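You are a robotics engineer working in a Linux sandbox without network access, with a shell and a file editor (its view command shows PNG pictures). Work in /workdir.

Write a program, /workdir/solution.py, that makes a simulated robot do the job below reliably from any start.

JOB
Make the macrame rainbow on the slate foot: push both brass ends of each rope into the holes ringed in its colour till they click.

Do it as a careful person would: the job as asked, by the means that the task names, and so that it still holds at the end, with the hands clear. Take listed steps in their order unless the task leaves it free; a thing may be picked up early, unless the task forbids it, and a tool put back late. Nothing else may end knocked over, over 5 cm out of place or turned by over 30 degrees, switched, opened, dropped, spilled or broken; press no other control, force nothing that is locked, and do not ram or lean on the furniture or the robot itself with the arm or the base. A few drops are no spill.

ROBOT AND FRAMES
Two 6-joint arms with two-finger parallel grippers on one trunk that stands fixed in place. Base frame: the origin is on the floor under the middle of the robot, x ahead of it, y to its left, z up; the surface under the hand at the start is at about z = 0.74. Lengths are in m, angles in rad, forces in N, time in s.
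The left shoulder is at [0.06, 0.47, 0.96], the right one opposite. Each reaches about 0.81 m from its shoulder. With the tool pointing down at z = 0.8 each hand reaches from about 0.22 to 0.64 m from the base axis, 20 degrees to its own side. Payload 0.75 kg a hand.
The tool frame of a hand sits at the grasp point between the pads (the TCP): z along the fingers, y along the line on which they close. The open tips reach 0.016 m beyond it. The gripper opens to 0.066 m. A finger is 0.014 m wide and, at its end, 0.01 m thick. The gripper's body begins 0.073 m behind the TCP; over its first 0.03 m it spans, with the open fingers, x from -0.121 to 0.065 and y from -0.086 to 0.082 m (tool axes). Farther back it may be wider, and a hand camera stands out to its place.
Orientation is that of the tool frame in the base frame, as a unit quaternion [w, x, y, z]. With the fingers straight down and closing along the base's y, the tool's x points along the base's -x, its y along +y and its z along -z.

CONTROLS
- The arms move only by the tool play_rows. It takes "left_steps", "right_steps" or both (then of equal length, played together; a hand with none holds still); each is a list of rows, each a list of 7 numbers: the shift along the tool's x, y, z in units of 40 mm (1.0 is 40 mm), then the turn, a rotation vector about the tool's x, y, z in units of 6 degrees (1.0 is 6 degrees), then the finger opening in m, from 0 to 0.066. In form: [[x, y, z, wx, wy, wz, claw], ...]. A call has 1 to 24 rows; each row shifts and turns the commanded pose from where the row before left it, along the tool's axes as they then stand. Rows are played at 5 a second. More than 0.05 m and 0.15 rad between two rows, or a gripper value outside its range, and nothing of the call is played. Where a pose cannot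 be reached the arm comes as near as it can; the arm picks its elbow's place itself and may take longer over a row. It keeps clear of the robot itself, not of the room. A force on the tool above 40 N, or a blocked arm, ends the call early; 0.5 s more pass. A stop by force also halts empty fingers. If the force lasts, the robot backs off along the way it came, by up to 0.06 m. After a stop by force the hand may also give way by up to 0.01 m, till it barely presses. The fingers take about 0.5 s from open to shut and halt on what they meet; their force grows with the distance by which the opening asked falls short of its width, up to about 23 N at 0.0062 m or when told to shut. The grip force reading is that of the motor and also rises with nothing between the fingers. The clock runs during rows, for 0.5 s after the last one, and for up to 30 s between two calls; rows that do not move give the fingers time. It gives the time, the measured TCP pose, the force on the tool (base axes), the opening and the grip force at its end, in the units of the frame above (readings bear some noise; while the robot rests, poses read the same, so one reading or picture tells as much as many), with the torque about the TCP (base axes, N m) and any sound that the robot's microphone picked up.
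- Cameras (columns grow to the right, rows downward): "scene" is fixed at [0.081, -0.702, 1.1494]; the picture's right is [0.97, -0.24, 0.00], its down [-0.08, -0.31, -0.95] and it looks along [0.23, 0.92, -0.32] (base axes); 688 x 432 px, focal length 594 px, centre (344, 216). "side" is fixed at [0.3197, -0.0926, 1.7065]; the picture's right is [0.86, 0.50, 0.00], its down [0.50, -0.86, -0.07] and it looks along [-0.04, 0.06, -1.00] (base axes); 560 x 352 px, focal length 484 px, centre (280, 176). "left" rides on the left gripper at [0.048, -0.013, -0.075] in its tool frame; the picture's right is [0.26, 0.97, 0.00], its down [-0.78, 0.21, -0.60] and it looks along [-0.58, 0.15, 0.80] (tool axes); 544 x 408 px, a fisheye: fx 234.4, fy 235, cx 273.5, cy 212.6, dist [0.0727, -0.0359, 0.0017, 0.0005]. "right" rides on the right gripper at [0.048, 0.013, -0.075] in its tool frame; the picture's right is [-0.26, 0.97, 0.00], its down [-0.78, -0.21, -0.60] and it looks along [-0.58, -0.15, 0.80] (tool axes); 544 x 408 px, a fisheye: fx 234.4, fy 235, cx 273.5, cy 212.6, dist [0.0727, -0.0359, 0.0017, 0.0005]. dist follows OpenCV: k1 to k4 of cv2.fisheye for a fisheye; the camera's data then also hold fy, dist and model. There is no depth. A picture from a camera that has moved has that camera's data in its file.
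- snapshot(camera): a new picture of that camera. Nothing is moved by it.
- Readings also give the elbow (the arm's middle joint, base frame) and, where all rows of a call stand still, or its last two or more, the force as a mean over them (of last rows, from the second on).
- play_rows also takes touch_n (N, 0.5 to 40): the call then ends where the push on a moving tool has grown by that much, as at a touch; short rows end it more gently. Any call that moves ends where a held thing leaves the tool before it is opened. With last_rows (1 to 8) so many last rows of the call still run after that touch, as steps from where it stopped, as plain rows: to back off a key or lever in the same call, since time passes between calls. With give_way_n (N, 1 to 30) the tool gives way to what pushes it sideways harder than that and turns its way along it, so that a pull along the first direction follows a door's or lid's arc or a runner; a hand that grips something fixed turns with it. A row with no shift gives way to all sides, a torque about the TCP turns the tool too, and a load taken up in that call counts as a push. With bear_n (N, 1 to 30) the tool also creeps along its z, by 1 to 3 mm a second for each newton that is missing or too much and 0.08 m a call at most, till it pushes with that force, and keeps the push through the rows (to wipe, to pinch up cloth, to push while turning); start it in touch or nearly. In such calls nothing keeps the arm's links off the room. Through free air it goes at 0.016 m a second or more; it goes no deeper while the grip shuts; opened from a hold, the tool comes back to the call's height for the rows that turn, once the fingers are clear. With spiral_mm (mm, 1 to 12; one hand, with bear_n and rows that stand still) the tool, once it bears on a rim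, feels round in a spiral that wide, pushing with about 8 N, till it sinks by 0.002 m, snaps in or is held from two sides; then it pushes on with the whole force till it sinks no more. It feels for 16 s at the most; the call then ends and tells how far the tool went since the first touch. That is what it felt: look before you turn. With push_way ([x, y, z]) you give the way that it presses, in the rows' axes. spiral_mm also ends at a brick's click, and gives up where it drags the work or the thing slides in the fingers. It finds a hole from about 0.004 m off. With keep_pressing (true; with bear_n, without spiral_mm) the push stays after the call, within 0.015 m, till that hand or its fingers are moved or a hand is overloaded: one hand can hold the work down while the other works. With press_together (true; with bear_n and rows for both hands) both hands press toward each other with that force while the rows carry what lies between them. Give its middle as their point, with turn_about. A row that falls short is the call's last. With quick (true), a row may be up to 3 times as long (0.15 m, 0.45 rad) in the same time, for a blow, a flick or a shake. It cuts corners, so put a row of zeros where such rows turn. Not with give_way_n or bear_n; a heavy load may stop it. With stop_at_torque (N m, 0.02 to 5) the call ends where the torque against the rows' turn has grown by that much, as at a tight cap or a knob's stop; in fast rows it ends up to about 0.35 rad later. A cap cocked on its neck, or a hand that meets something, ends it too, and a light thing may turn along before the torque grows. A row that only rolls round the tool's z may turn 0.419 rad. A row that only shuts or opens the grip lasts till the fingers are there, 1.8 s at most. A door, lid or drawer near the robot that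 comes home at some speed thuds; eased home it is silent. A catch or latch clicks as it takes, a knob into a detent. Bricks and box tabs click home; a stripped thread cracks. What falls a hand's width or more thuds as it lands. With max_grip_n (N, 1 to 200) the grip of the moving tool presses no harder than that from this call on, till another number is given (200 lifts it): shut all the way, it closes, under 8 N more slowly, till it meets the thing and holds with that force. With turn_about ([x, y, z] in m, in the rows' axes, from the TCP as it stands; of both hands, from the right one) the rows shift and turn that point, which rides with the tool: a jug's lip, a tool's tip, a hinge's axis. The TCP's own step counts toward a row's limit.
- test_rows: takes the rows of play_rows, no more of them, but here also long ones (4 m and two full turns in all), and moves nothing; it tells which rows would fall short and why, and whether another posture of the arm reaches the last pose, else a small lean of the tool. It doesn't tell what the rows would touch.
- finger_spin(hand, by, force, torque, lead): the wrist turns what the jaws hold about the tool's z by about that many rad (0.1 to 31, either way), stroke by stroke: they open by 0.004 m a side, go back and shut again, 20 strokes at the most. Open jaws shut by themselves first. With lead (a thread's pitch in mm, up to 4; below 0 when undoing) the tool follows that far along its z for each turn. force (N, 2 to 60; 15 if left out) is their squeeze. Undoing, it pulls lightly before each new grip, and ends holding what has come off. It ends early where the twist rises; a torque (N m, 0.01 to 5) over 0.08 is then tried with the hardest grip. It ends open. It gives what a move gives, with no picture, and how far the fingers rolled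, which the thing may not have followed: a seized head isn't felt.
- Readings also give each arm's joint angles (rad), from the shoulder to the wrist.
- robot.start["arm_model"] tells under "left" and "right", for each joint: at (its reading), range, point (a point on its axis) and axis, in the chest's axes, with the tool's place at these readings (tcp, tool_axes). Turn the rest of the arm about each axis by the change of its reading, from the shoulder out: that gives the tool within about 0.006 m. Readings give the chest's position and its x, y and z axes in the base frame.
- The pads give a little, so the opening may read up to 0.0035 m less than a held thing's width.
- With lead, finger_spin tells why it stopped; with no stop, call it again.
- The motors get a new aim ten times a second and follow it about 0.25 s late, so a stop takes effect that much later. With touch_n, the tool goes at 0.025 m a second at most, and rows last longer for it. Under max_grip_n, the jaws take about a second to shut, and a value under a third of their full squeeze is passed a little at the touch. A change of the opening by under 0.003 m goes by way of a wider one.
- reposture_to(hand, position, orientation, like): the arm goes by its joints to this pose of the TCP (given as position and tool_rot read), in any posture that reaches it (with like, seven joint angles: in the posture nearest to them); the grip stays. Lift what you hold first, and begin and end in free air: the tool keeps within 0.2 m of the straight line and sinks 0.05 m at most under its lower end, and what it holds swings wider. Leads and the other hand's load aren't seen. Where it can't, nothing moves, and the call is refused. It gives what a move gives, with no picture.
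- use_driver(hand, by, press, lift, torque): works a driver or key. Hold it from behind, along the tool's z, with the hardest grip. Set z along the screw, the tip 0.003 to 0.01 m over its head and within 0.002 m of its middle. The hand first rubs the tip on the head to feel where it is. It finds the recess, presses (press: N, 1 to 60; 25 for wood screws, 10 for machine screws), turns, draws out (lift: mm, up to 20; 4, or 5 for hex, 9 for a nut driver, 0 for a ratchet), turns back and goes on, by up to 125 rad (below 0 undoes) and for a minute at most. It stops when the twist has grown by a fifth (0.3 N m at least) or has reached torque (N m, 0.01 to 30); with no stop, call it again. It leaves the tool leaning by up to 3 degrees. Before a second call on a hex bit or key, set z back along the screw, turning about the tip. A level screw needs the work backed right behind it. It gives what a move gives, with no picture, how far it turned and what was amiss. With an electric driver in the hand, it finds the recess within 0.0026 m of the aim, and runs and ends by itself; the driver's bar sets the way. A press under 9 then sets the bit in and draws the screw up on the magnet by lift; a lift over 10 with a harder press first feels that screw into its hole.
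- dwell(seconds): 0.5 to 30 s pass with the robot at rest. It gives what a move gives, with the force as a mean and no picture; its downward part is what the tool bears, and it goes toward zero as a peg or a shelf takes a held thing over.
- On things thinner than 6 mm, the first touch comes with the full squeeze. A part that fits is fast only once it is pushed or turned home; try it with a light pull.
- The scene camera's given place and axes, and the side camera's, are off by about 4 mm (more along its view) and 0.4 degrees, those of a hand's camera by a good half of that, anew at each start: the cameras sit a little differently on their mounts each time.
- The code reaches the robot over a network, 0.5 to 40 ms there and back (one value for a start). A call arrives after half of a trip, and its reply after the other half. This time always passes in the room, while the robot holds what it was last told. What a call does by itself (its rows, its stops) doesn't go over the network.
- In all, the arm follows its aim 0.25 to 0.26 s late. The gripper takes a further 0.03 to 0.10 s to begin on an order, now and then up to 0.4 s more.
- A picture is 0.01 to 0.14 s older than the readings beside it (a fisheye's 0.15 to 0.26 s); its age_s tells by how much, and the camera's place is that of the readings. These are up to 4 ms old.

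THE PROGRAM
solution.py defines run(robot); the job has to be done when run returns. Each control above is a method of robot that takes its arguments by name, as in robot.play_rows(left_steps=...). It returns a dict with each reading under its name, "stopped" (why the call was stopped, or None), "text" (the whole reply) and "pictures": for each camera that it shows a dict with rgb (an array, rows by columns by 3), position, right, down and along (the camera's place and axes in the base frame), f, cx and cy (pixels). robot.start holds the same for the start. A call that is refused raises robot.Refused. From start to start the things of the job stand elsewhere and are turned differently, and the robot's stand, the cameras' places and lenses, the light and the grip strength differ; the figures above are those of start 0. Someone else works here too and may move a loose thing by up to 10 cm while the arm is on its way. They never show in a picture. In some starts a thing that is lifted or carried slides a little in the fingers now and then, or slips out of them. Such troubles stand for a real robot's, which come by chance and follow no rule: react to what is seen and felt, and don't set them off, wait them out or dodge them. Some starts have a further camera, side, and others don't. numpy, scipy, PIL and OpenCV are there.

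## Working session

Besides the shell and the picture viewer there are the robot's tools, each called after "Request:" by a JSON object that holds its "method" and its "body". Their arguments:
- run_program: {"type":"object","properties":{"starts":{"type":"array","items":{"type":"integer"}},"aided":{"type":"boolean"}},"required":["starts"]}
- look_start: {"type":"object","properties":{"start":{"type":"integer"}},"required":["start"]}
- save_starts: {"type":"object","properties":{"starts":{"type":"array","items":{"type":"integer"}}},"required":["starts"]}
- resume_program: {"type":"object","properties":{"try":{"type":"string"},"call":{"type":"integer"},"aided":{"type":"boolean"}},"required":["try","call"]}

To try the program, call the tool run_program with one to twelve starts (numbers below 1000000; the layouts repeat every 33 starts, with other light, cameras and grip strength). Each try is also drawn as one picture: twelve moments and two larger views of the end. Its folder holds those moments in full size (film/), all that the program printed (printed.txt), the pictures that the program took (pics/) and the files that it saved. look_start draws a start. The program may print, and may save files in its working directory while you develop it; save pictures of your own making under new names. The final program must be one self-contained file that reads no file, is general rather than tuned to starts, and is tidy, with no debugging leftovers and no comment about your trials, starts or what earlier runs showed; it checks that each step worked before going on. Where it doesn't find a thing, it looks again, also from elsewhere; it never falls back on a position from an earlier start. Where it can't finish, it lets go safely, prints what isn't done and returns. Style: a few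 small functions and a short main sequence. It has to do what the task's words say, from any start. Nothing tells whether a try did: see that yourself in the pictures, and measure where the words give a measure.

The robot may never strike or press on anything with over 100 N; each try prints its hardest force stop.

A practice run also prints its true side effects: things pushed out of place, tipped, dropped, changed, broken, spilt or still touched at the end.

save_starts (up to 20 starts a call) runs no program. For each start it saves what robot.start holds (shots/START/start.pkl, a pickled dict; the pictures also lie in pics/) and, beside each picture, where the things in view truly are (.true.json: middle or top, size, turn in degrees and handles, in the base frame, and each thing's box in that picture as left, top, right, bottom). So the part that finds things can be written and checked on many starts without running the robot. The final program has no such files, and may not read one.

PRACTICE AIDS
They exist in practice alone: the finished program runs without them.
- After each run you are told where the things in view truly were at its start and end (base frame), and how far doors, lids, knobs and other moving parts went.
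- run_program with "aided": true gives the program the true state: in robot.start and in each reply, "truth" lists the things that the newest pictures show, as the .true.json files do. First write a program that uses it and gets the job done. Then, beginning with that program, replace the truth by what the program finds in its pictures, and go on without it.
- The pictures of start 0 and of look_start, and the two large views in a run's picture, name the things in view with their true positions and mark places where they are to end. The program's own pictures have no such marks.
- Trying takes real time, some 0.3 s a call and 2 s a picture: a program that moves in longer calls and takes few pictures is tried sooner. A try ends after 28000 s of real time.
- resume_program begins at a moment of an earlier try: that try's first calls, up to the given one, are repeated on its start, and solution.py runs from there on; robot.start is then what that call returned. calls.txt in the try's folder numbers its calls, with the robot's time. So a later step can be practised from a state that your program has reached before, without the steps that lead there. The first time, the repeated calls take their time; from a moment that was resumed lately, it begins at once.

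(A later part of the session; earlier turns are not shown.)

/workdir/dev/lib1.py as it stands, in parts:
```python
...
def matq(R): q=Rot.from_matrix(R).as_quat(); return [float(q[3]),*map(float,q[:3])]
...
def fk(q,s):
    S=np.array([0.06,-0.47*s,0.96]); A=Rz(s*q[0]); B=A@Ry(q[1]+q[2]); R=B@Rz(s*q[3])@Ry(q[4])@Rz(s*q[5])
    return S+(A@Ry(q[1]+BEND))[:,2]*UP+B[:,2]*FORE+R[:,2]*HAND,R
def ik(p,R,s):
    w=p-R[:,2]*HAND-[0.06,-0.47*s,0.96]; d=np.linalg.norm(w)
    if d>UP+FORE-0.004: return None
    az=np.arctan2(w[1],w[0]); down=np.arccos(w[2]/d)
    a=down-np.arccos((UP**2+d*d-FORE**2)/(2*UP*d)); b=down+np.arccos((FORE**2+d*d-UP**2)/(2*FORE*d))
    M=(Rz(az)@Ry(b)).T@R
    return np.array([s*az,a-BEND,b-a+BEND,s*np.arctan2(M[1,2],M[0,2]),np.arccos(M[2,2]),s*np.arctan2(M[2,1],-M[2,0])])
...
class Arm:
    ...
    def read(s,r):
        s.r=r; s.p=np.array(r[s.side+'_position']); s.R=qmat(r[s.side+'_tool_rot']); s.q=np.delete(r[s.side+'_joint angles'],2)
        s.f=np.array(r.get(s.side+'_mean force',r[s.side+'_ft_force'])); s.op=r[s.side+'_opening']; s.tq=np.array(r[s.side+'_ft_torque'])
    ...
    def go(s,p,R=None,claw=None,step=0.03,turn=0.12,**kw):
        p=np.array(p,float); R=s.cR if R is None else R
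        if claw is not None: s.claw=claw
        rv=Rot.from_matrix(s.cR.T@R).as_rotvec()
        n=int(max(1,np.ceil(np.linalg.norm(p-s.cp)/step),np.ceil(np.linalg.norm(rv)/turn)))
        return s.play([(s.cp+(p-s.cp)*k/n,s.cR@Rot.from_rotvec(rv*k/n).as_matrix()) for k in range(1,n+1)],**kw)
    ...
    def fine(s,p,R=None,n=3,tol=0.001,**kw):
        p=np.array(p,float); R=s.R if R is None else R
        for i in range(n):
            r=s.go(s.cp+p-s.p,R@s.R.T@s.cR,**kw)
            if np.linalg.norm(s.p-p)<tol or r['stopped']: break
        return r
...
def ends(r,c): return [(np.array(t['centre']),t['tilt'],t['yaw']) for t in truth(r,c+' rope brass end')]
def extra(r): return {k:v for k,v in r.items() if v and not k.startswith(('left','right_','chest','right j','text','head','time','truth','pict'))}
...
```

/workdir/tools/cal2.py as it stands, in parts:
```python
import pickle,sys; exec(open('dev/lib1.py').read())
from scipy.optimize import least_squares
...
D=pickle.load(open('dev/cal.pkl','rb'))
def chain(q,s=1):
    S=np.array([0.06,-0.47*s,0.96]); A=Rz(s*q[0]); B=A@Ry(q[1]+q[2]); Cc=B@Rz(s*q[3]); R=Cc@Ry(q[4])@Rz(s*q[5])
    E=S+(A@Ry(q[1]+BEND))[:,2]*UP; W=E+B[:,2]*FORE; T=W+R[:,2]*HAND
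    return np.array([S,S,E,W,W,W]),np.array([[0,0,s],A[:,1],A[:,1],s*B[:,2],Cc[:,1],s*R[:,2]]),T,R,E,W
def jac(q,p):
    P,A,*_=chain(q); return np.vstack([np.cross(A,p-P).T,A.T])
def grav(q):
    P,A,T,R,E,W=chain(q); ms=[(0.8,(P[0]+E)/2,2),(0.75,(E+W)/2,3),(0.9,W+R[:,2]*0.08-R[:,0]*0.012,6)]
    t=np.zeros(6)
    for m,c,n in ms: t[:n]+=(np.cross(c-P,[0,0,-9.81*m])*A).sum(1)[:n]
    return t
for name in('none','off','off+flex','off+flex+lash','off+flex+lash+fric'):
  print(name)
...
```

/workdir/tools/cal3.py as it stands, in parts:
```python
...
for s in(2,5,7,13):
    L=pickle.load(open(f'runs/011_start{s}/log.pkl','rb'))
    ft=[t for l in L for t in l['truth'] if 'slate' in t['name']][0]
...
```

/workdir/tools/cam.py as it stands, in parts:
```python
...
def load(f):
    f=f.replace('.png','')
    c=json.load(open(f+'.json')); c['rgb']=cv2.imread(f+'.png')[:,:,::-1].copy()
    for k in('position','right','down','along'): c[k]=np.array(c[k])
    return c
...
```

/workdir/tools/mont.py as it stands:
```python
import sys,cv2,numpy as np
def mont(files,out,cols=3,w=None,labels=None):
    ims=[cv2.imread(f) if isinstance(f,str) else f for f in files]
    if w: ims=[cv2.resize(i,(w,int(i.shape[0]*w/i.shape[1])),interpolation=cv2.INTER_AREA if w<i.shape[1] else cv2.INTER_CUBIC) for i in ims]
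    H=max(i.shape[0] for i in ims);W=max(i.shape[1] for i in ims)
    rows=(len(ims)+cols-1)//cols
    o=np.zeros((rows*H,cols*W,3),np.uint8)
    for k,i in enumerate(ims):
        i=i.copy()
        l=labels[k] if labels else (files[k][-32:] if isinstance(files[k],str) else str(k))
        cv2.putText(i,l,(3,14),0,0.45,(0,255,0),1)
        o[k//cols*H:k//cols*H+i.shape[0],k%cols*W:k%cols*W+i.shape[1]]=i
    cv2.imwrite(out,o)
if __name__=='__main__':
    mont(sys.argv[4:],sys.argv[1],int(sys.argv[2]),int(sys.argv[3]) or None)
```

```bash
cd /workdir; cat > tools/fric.py <<'E'
import pickle,sys; exec(open('dev/lib1.py').read())
import re
src=open('tools/cal2.py').read(); exec(src[src.index('def chain'):src.index('for name in')])
np.set_printoptions(precision=2,suppress=True,linewidth=200)
for s in (2,5,7,13):
    L=pickle.load(open(f'runs/011_start{s}/log.pkl','rb'))
    E=[];S=[];T=[];G=[]
    for a,l in zip(L,L[1:]):
        qc=ik(l['cp'],l['cR'],1); qr=ik(l['p'],l['R'],1)
        if qr is None: continue
        d=l['q']-a['q']; E.append(qc-qr); S.append(np.sign(d)*(abs(d)>0.08)); T.append(jac(l['q'],l['p']).T@np.r_[l['f'],l['tq']]); G.append(grav(l['q']))
    E,S,T,G=map(np.array,(E,S,T,G))
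    print('start',s)
    for j in range(6):
        m=S[:,j]!=0; A=np.c_[S[m,j],G[m,j],np.ones(m.sum())]; x=np.linalg.lstsq(A,E[m,j],rcond=None)[0]
        k=np.polyfit(E[:,j],T[:,j],1)
        print(j,'mrad: fric,grav,const',x*1000,'rms %.1f'%((A@x-E[m,j]).std()*1000),'kp',k,'G',G[:,j].mean().round(2))
E
python3 tools/fric.py; python3 - <<'E'
import sys; sys.path.insert(0,'/workdir/tools')
from mont import mont
import glob
f=sorted(glob.glob('/workdir/runs/011_start5/pics/*right.png'))
g=sorted(glob.glob('/workdir/runs/011_start13/pics/*right.png'))
h=sorted(glob.glob('/workdir/runs/013_start2/pics/*right.png'))
mont([f[2],f[5],g[3],g[8],h[1],h[-1]],'/workdir/view/a.png',3,544)
E
```

```text
start 2
0 mrad: fric,grav,const [ 3.36  0.   -1.38] rms 3.1 kp [-54.28  -0.1 ] G 0.0
1 mrad: fric,grav,const [11.17 -1.06  1.4 ] rms 5.7 kp [-15.55   0.39] G 7.93
2 mrad: fric,grav,const [ 7.21 -5.   19.97] rms 7.4 kp [-161.91    0.73] G 3.55
3 mrad: fric,grav,const [ -0.25 -26.5   -4.69] rms 8.4 kp [1.06 0.05] G 0.09
4 mrad: fric,grav,const [-0.06 -8.91 -3.33] rms 5.5 kp [46.12  0.34] G 0.07
5 mrad: fric,grav,const [   4.59 -168.47    4.57] rms 8.8 kp [-1.57  0.01] G -0.0
start 5
0 mrad: fric,grav,const [ 3.11  0.   -1.92] rms 4.8 kp [-42.92  -0.05] G 0.0
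1 mrad: fric,grav,const [ 8.15 -0.44 -0.08] rms 6.2 kp [-28.38   0.28] G 6.91
2 mrad: fric,grav,const [ 5.16 -3.56 12.4 ] rms 7.6 kp [-156.3     0.58] G 3.31
3 mrad: fric,grav,const [  4.26 -22.26   1.87] rms 10.4 kp [4.31 0.06] G 0.09
4 mrad: fric,grav,const [ 0.48 -8.8  -2.76] rms 4.6 kp [-11.55   0.31] G 0.01
5 mrad: fric,grav,const [    7.78 -5458.84    -1.17] rms 9.5 kp [-2.36 -0.01] G -0.0
start 7
0 mrad: fric,grav,const [ 2.74  0.   -7.92] rms 22.9 kp [-4.79 -0.07] G 0.0
1 mrad: fric,grav,const [ 10.15 -14.33  90.63] rms 38.7 kp [-4.21  0.32] G 7.3
2 mrad: fric,grav,const [ -6.54 -64.93 235.35] rms 59.9 kp [-0.13  0.07] G 3.31
3 mrad: fric,grav,const [ 134.26 -573.2   122.79] rms 479.5 kp [0.02 0.01] G 0.08
4 mrad: fric,grav,const [-20.77  23.01 -36.54] rms 121.4 kp [-1.78 -0.01] G 0.02
5 mrad: fric,grav,const [    28.33 -59183.97   -133.51] rms 371.2 kp [0.   0.01] G -0.0
start 13
0 mrad: fric,grav,const [ 4.    0.   -1.09] rms 2.2 kp [-42.89  -0.02] G 0.0
1 mrad: fric,grav,const [13.42 -3.18 18.48] rms 3.4 kp [-12.53   0.55] G 7.52
2 mrad: fric,grav,const [ 8.17  1.93 -4.85] rms 6.2 kp [-161.92    0.58] G 3.43
3 mrad: fric,grav,const [  2.3  -19.11  -3.85] rms 6.8 kp [1.15 0.01] G 0.09
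4 mrad: fric,grav,const [  3.7  -11.36  -1.72] rms 4.9 kp [-15.04   0.13] G 0.0
5 mrad: fric,grav,const [  6.97 877.93   1.93] rms 6.7 kp [-2.48  0.01] G -0.0
```

View /workdir/view/a.png

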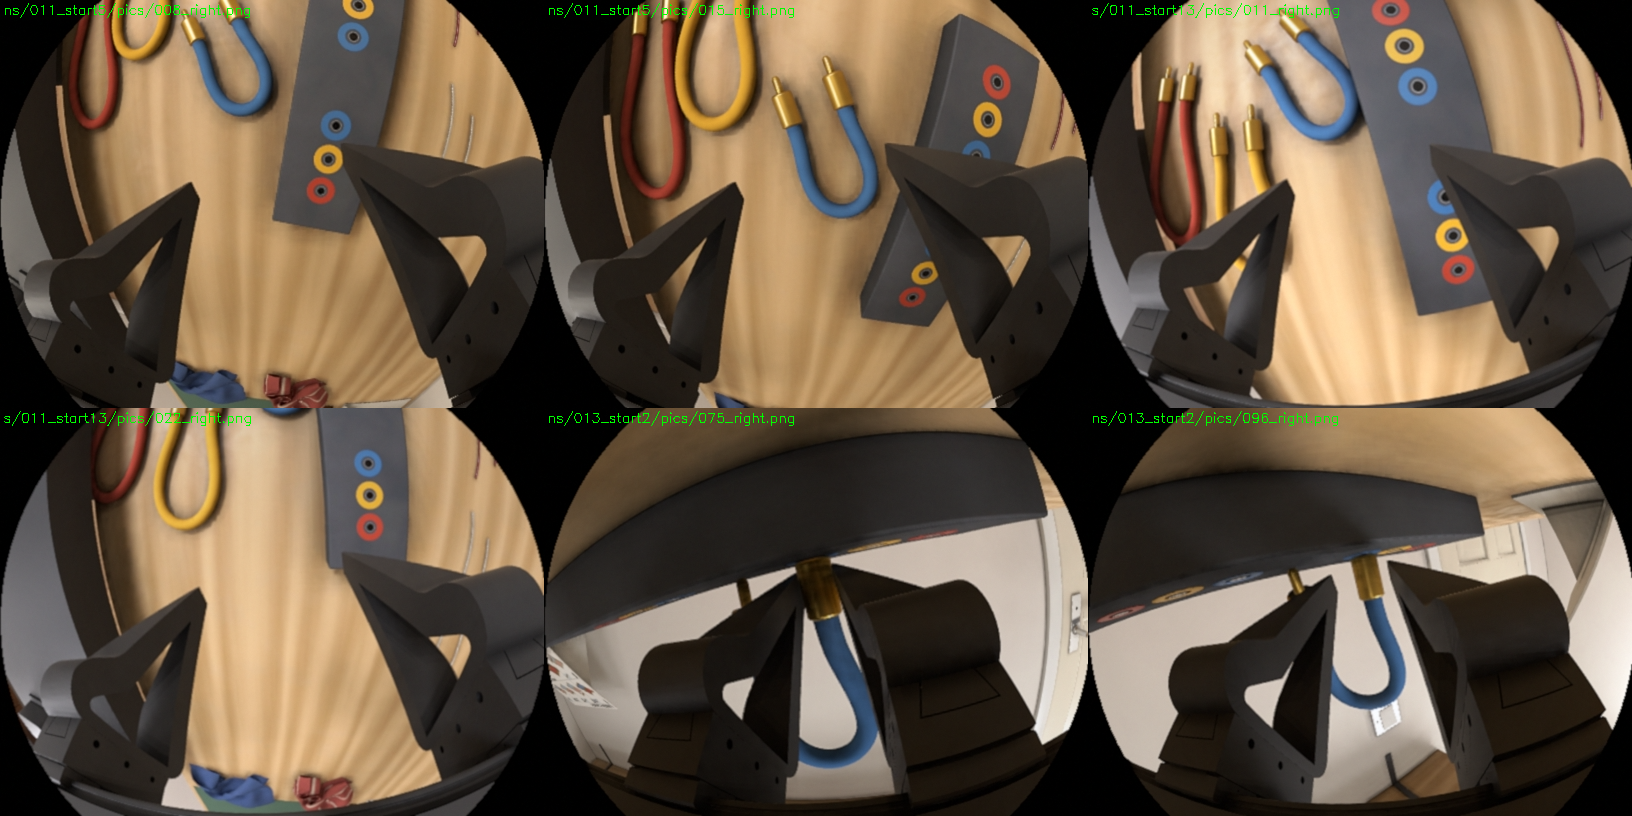

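```bash
cd /workdir; cat > dev/e4.py <<'E'
def run(robot):
    A=Arm(robot,'right'); A.claw=0
    H=np.array([0.5158,-0.0442,0.772])
    def rep(p,R):
        r=robot.reposture_to(hand='right',position=list(p),orientation=matq(R),like=list(np.insert(A.q,2,0))); A.read(r); A.cp,A.cR=np.array(p),R
    def plug():
        r=robot.snapshot(camera='right'); e=min(ends(r,'blue'),key=lambda e:np.linalg.norm(e[0][:2]-H[:2])); return ((e[0]-H-[0,0,0.02])*1000).round(0),e[1]
    p0,R0=A.p.copy(),A.R.copy(); o0=plug()[0]/1000; print('o0',o0)
    import io,contextlib
    for dx,dy,sp in((3,0,0),(-3,0,0),(5,0,0),(-5,0,0),(0,4,0),(0,-4,0),(7,0,5),(-7,0,5),(0,7,5)):
        with contextlib.redirect_stdout(io.StringIO()):
            rep(A.p,A.R); A.go(A.p+[0,0,0.025],hold=1)
            A.fine(p0-o0+[dx/1000,dy/1000,0.004],R0,n=5)
        a=plug(); t=A.r['time_s']
        kw=dict(spiral_mm=sp) if sp else dict(give_way_n=1)
        r=robot.play_rows(right_steps=[[0,0,0,0,0,0,0]]*12,bear_n=6,push_way=list(A.R.T@[0,0,-1]),**kw); A.read(r)
        print((dx,dy,sp),a,'->',plug(),A.f,round(r['time_s']-t,1),extra(r))
        if r.get('heard'): break
E
cat dev/lib1.py dev/e4.py > solution.py
```

```text
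(no output)
```

Request:
{"method": "resume_program", "body": {"try": "007_start2", "call": 49, "aided": true}}

```text
start 2: the program ran to its end; ended at 154 s after 86 calls; force stops 0; side effects: rb blue rope b is still touched; picture: runs/014_start2/film.png
truly, at the start (base frame, m): blue rope middle [0.397, -0.155, 0.747]; blue rope brass end middle [0.382, -0.094, 0.748], turned -115.0 degrees; blue rope brass end middle [0.421, -0.096, 0.748], turned 177.0 degrees; yellow rope middle [0.346, -0.049, 0.747]; yellow rope brass end middle [0.338, 0.036, 0.748], turned -24.0 degrees; yellow rope brass end middle [0.377, 0.03, 0.748], turned 175.0 degrees; red rope middle [0.267, -0.077, 0.747]; red rope brass end middle [0.262, 0.028, 0.748], turned -3.0 degrees; red rope brass end middle [0.301, 0.025, 0.748], turned 174.0 degrees; rainbow picture card middle [0.425, 0.189, 0.803], turned -95.0 degrees; slate rainbow foot middle [0.512, -0.08, 0.756], turned -96.0 degrees; maroon cord middle [0.616, 0.048, 0.741]
truly, at the end (base frame, m): blue rope middle [0.514, -0.063, 0.852]; blue rope brass end middle [0.518, -0.077, 0.792], turned 0.0 degrees; blue rope brass end middle [0.516, -0.042, 0.792], turned -1.0 degrees; yellow rope middle [0.346, -0.049, 0.747]; yellow rope brass end middle [0.338, 0.036, 0.748], turned -17.0 degrees; yellow rope brass end middle [0.377, 0.03, 0.748], turned 173.0 degrees; red rope middle [0.267, -0.077, 0.747]; red rope brass end middle [0.262, 0.028, 0.748], turned -3.0 degrees; red rope brass end middle [0.301, 0.025, 0.748], turned 174.0 degrees; slate rainbow foot middle [0.511, -0.081, 0.756], turned -95.0 degrees; maroon cord middle [0.616, 0.048, 0.741]; rainbow picture card middle [0.425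, 0.189, 0.803], turned -95.0 degrees; white cord middle [0.616, -0.238, 0.741]
o0 [0.    0.    0.004]
(3, 0, 0) (array([4., 0., 5.]), 2) -> (array([6., 2., 0.]), 2) [-5.68 -7.58  7.51] 3.0 {}
(-3, 0, 0) (array([-2., -1.,  4.]), 1) -> (array([-1.,  0., -7.]), 2) [-3.09 -4.74  3.78] 2.9 {}
(5, 0, 0) (array([ 5., -1.,  5.]), 2) -> (array([8., 2., 0.]), 1) [-2.31 -3.89  4.22] 3.0 {}
(-5, 0, 0) (array([-6.,  1.,  5.]), 2) -> (array([-3.,  6.,  0.]), 1) [-3.94 -6.58  4.62] 3.0 {}
(0, 4, 0) (array([2., 4., 6.]), 1) -> (array([4., 6., 0.]), 2) [-5.45 -7.9   7.29] 3.0 {}
(0, -4, 0) (array([ 1., -4.,  5.]), 1) -> (array([ 3., -2.,  0.]), 1) [-3.35 -4.46  4.82] 3.0 {}
(7, 0, 5) (array([8., 0., 3.]), 1) -> (array([11.,  5.,  0.]), 2) [-0.09 -0.01  8.51] 17.8 {'the right tool went since the first touch': [0.002, 0.0045, -0.0005]}
(-7, 0, 5) (array([-8.,  0.,  4.]), 1) -> (array([-4., 11.,  0.]), 3) [-0.23 -0.47  8.29] 18.1 {'the right tool went since the first touch': [0.0014, 0.0066, -0.0004]}
(0, 7, 5) (array([1., 8., 4.]), 1) -> (array([0., 2., 0.]), 2) [0.41 1.06 8.44] 17.8 {'the right tool went since the first touch': [-0.0028, -0.0071, -0.0005]}
```

```bash
cd /workdir; python3 - <<'E'
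import glob,cv2,numpy as np
f=sorted(glob.glob('runs/014_start2/pics/*right.png'))
print(len(f),[x[-13:-10] for x in f])
ims=[]
for k in (-19,-17,-16,-15,-1):
    im=cv2.imread(f[k])[110:250,200:340]; ims.append(cv2.resize(np.clip((im/255.)**0.7*255,0,255).astype(np.uint8),None,fx=4,fy=4,interpolation=cv2.INTER_CUBIC))
g=sorted(glob.glob('runs/010_start2/pics/*right.png'))
im=cv2.imread(g[-1])[110:250,200:340]; ims.append(cv2.resize(np.clip((im/255.)**0.7*255,0,255).astype(np.uint8),None,fx=4,fy=4,interpolation=cv2.INTER_CUBIC))
cv2.imwrite('view/a.png',np.vstack([np.hstack(ims[:3]),np.hstack(ims[3:])]))
E
```

```text
20 ['059', '060', '068', '071', '076', '079', '088', '090', '099', '102', '111', '113', '121', '124', '133', '136', '144', '147', '155', '158']
```

View /workdir/view/a.png

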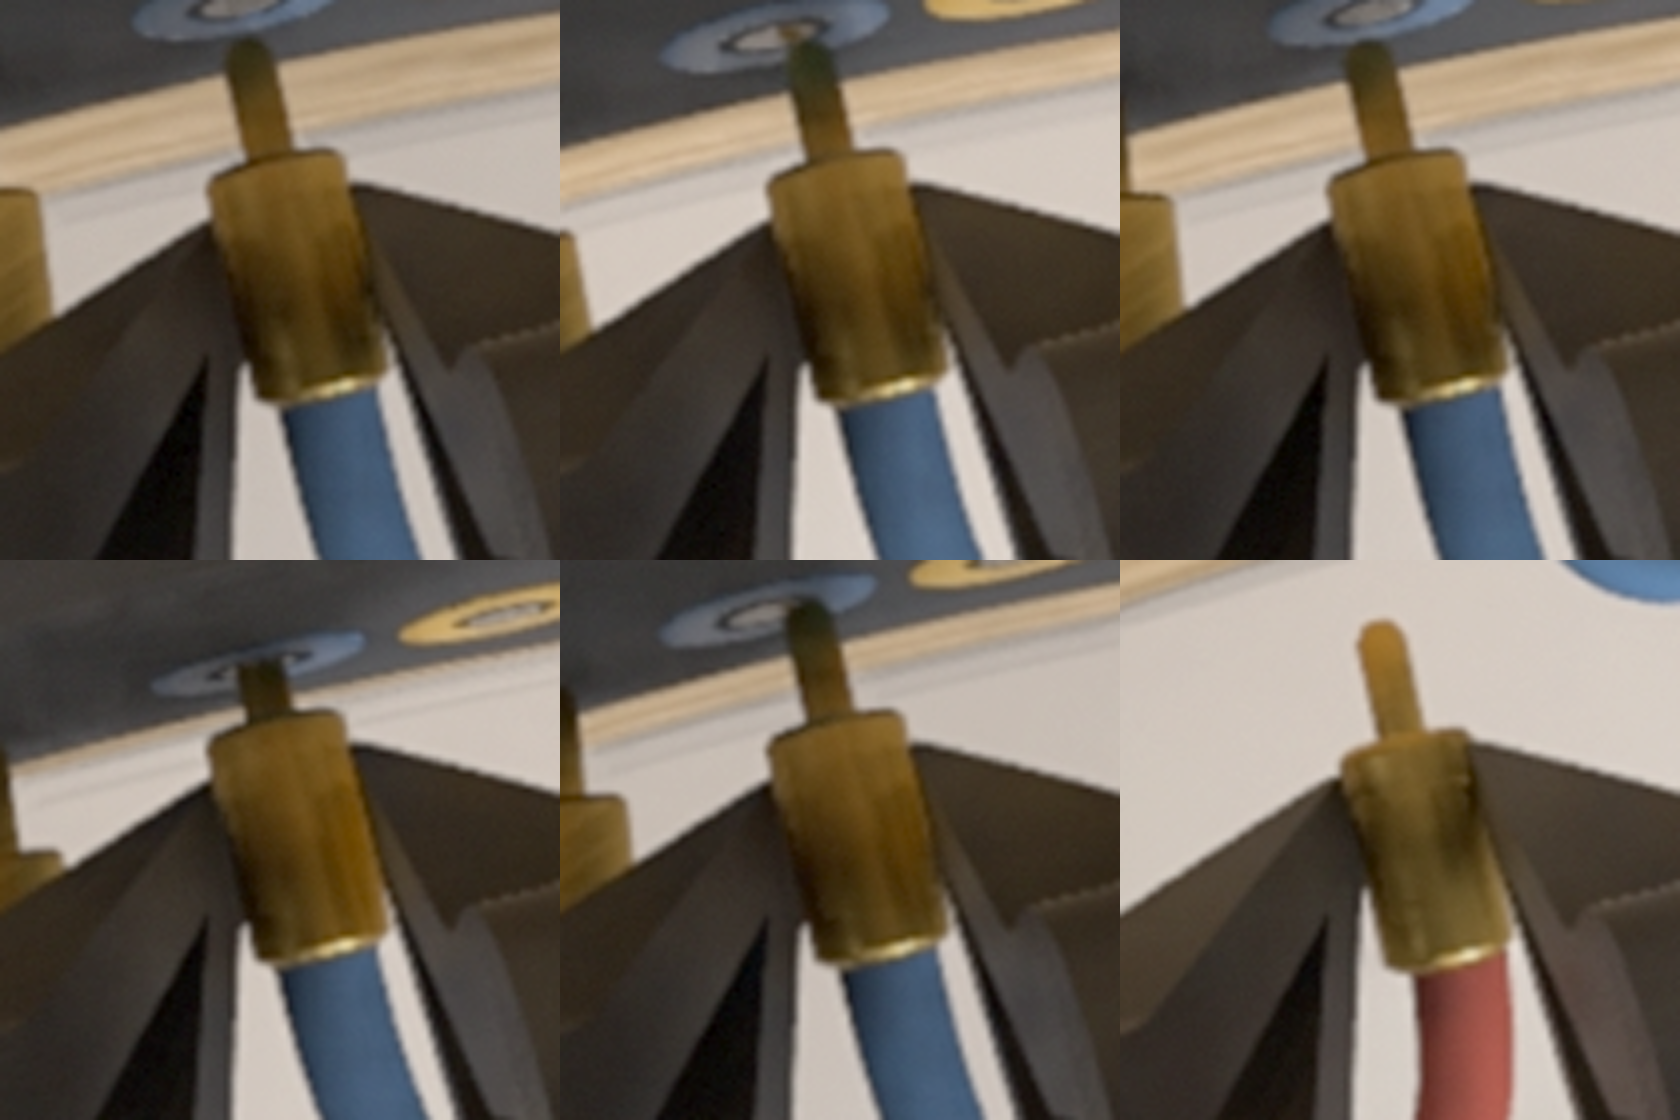

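```bash
cd /workdir; python3 - <<'E'
import pickle; exec(open('dev/lib1.py').read())
for s in (0,3,8,15,20):
    d=pickle.load(open(f'shots/{s}/start.pkl','rb'))
    q=np.delete(d['right_joint angles'],2); p,R=fk(q,1)
    print(s,d['chest position'],(p-d['right_position'])*1000,d['left_position'],d['right_position'],d['pictures']['right']['position'],d['pictures']['right']['along'])
print(d['arm_model']['right'])
print({k:v for k,v in d['pictures']['right'].items() if k!='rgb'})
E
cat tools/cal3.py | head -60; cat tools/mont.py
```

```text
0 [0.0, -0.0, 0.9601] [ 0.3438  0.1524 -0.0029] [0.3277, 0.1333, 0.9847] [0.3152, -0.1604, 1.0652] [ 0.2693 -0.147   1.14  ] [ 0.5675 -0.1629 -0.8071]
3 [0.0, -0.0001, 0.96] [ 0.1455  0.0017 -0.3443] [0.3475, 0.0597, 0.9574] [0.3435, -0.2378, 1.0696] [ 0.297  -0.2254  1.1445] [ 0.5657 -0.1601 -0.8089]
8 [0.0, -0.0, 0.9599] [0.0817 0.3597 0.0662] [0.3238, 0.1399, 0.9893] [0.325, -0.137, 1.0138] [ 0.2791 -0.1233  1.0886] [ 0.5672 -0.1639 -0.8071]
15 [0.0001, -0.0, 0.96] [-0.0898  0.341   0.0161] [0.3406, 0.0937, 1.0285] [0.3246, -0.1377, 1.0022] [ 0.2773 -0.1234  1.077 ] [ 0.5673 -0.1625 -0.8074]
20 [-0.0001, -0.0, 0.9599] [ 0.0118 -0.1659  0.0245] [0.3512, 0.0308, 0.9566] [0.4078, -0.3866, 1.0875] [ 0.3613 -0.3729  1.1629] [ 0.5632 -0.1558 -0.8115]
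{'at': [0.23632, 0.01047, 0.0, 1.46782, -0.00175, 1.68372, 0.2337], 'range': [[-3.05433, 3.05433], [-1.81514, 1.22173], [0.0, 0.0], [0.03491, 3.10669], [-3.05433, 3.05433], [-1.8326, 2.19911], [-3.05433, 3.05433]], 'point': [[0.06, -0.47, -0.0481], [0.06, -0.47, 0.0], [0.06, -0.47, 0.0], [0.121, -0.4553, 0.2994], [0.3146, -0.4087, 0.3178], [0.4114, -0.3854, 0.3271], [0.4093, -0.3861, 0.2223]], 'axis': [[0.0, 0.0, 1.0], [-0.2341, 0.9722, 0.0], [0.0, 0.0, 0.0], [-0.2341, 0.9722, 0.0], [0.9681, 0.2331, 0.0924], [-0.2339, 0.9722, -0.0018], [-0.0194, -0.0065, -0.9998]], 'slides': [False, False, False, False, False, False, False], 'tcp': [0.4076, -0.3867, 0.1274], 'tool_axes': [[-0.9998, -0.0016, 0.0186], [-0.0017, 1.0, -0.0065], [-0.0186, -0.0065, -0.9998]]}
{'position': array([ 0.3613, -0.3729,  1.1629]), 'right': array([ 0.2524,  0.9676, -0.0106]), 'down': array([ 0.7869, -0.1988,  0.5842]), 'along': array([ 0.5632, -0.1558, -0.8115]), 'f': 234.4, 'cx': 273.5, 'cy': 212.6, 'fy': 235.0, 'dist': array([ 0.0727, -0.0359,  0.0017,  0.0005]), 'model': 'fisheye', 'age_s': 0.16}
import sys,pickle,time; sys.path[:0]=['tools','dev']
import vis1; from vis1 import *
np.set_printoptions(precision=3,suppress=True,linewidth=200)
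names='blue yellow red rr ringz hx hy ztop zbot cx cy biasring biasslate f k1 yoff xoff'.split()
for s in(2,5,7,13):
    L=pickle.load(open(f'runs/011_start{s}/log.pkl','rb'))
    ft=[t for l in L for t in l['truth'] if 'slate' in t['name']][0]
    F=np.array(ft['centre'])+[0,0,0.016]; RF=Rot.from_euler('z',ft['yaw']+90,degrees=True).as_matrix()
    H=np.zeros((len(names),)*2); g=np.zeros(len(names)); rs=[]
    for l in L:
        v=View(l['cam']); p,R,C,d=fit_foot(v,RF.T@(v.pos-F),RF.T@v.R); m=d['good']
        if m.sum()<90: continue
        P,Q,T,K=foot_contour(p)
        if len(P)!=len(m): continue
        pr=lambda P,p=p,R=R: v.pix((P-p)@R)
        u=pr(P); t=pr(P+T*1e-4)-u; n=t[:,::-1]*[1,-1]; n/=np.linalg.norm(n,axis=1)[:,None]; n*=np.sign(((u-pr(Q))*n).sum(1))[:,None]
        D=lambda dP:((pr(P+dP*1e-5)-u)*n).sum(1)/1e-2
        ring=(K!='slate')[:,None]*1.; sl=1-ring; sy=np.sign(P[:,1:2])*[0,1,0]
        cols=[D((K==c)[:,None]*sy) for c in('blue','yellow','red')]+[D(ring*(P-Q)/0.00125),D(ring*[0,0,1]),
          D(sl*(abs(P[:,:1])>0.0374)*np.sign(P[:,:1])*[1,0,0]),D(sl*(abs(P[:,1:2])>0.1299)*sy),D(sl*(P[:,2:]>-1e-4)*[0,0,1]),D(sl*(P[:,2:]<-0.0319)*[0,0,1]),n[:,0],n[:,1],ring[:,0],sl[:,0]]
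        uc=u-[273.5,212.6]; cols+=[(uc*n).sum(1)*0.01,(uc*n).sum(1)*0.01*(uc**2).sum(1)/234**2,D(ring*[0,1,0]),D(ring*[1,0,0])]
        Jp=[D(np.eye(3)[k]+0*P) for k in range(3)]+[D(np.cross(np.eye(3)[k],P)*10) for k in range(3)]
        A=np.array(cols).T[m]; B=np.array(Jp).T[m]; A-=B@np.linalg.lstsq(B,A,rcond=None)[0]; r=d['res'][m]
        H+=A.T@A; g+=A.T@r; rs.append((A,r))
    pri=np.full(len(names),1e-1); pri[[names.index(k) for k in('ringz','hy')]]=1e6
    x=-np.linalg.solve(H+np.diag(pri),g)
    print(s,' '.join('%s %.2f'%a for a in zip(names,x)),'rms',np.std(np.concatenate([r for A,r in rs])),np.std(np.concatenate([r+A@x for A,r in rs])))
import sys,cv2,numpy as np
def mont(files,out,cols=3,w=None,labels=None):
    ims=[cv2.imread(f) if isinstance(f,str) else f for f in files]
    if w: ims=[cv2.resize(i,(w,int(i.shape[0]*w/i.shape[1])),interpolation=cv2.INTER_AREA if w<i.shape[1] else cv2.INTER_CUBIC) for i in ims]
    H=max(i.shape[0] for i in ims);W=max(i.shape[1] for i in ims)
    rows=(len(ims)+cols-1)//cols
    o=np.zeros((rows*H,cols*W,3),np.uint8)
    for k,i in enumerate(ims):
        i=i.copy()
        l=labels[k] if labels else (files[k][-32:] if isinstance(files[k],str) else str(k))
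        cv2.putText(i,l,(3,14),0,0.45,(0,255,0),1)
        o[k//cols*H:k//cols*H+i.shape[0],k%cols*W:k%cols*W+i.shape[1]]=i
    cv2.imwrite(out,o)
if __name__=='__main__':
    mont(sys.argv[4:],sys.argv[1],int(sys.argv[2]),int(sys.argv[3]) or None)
```

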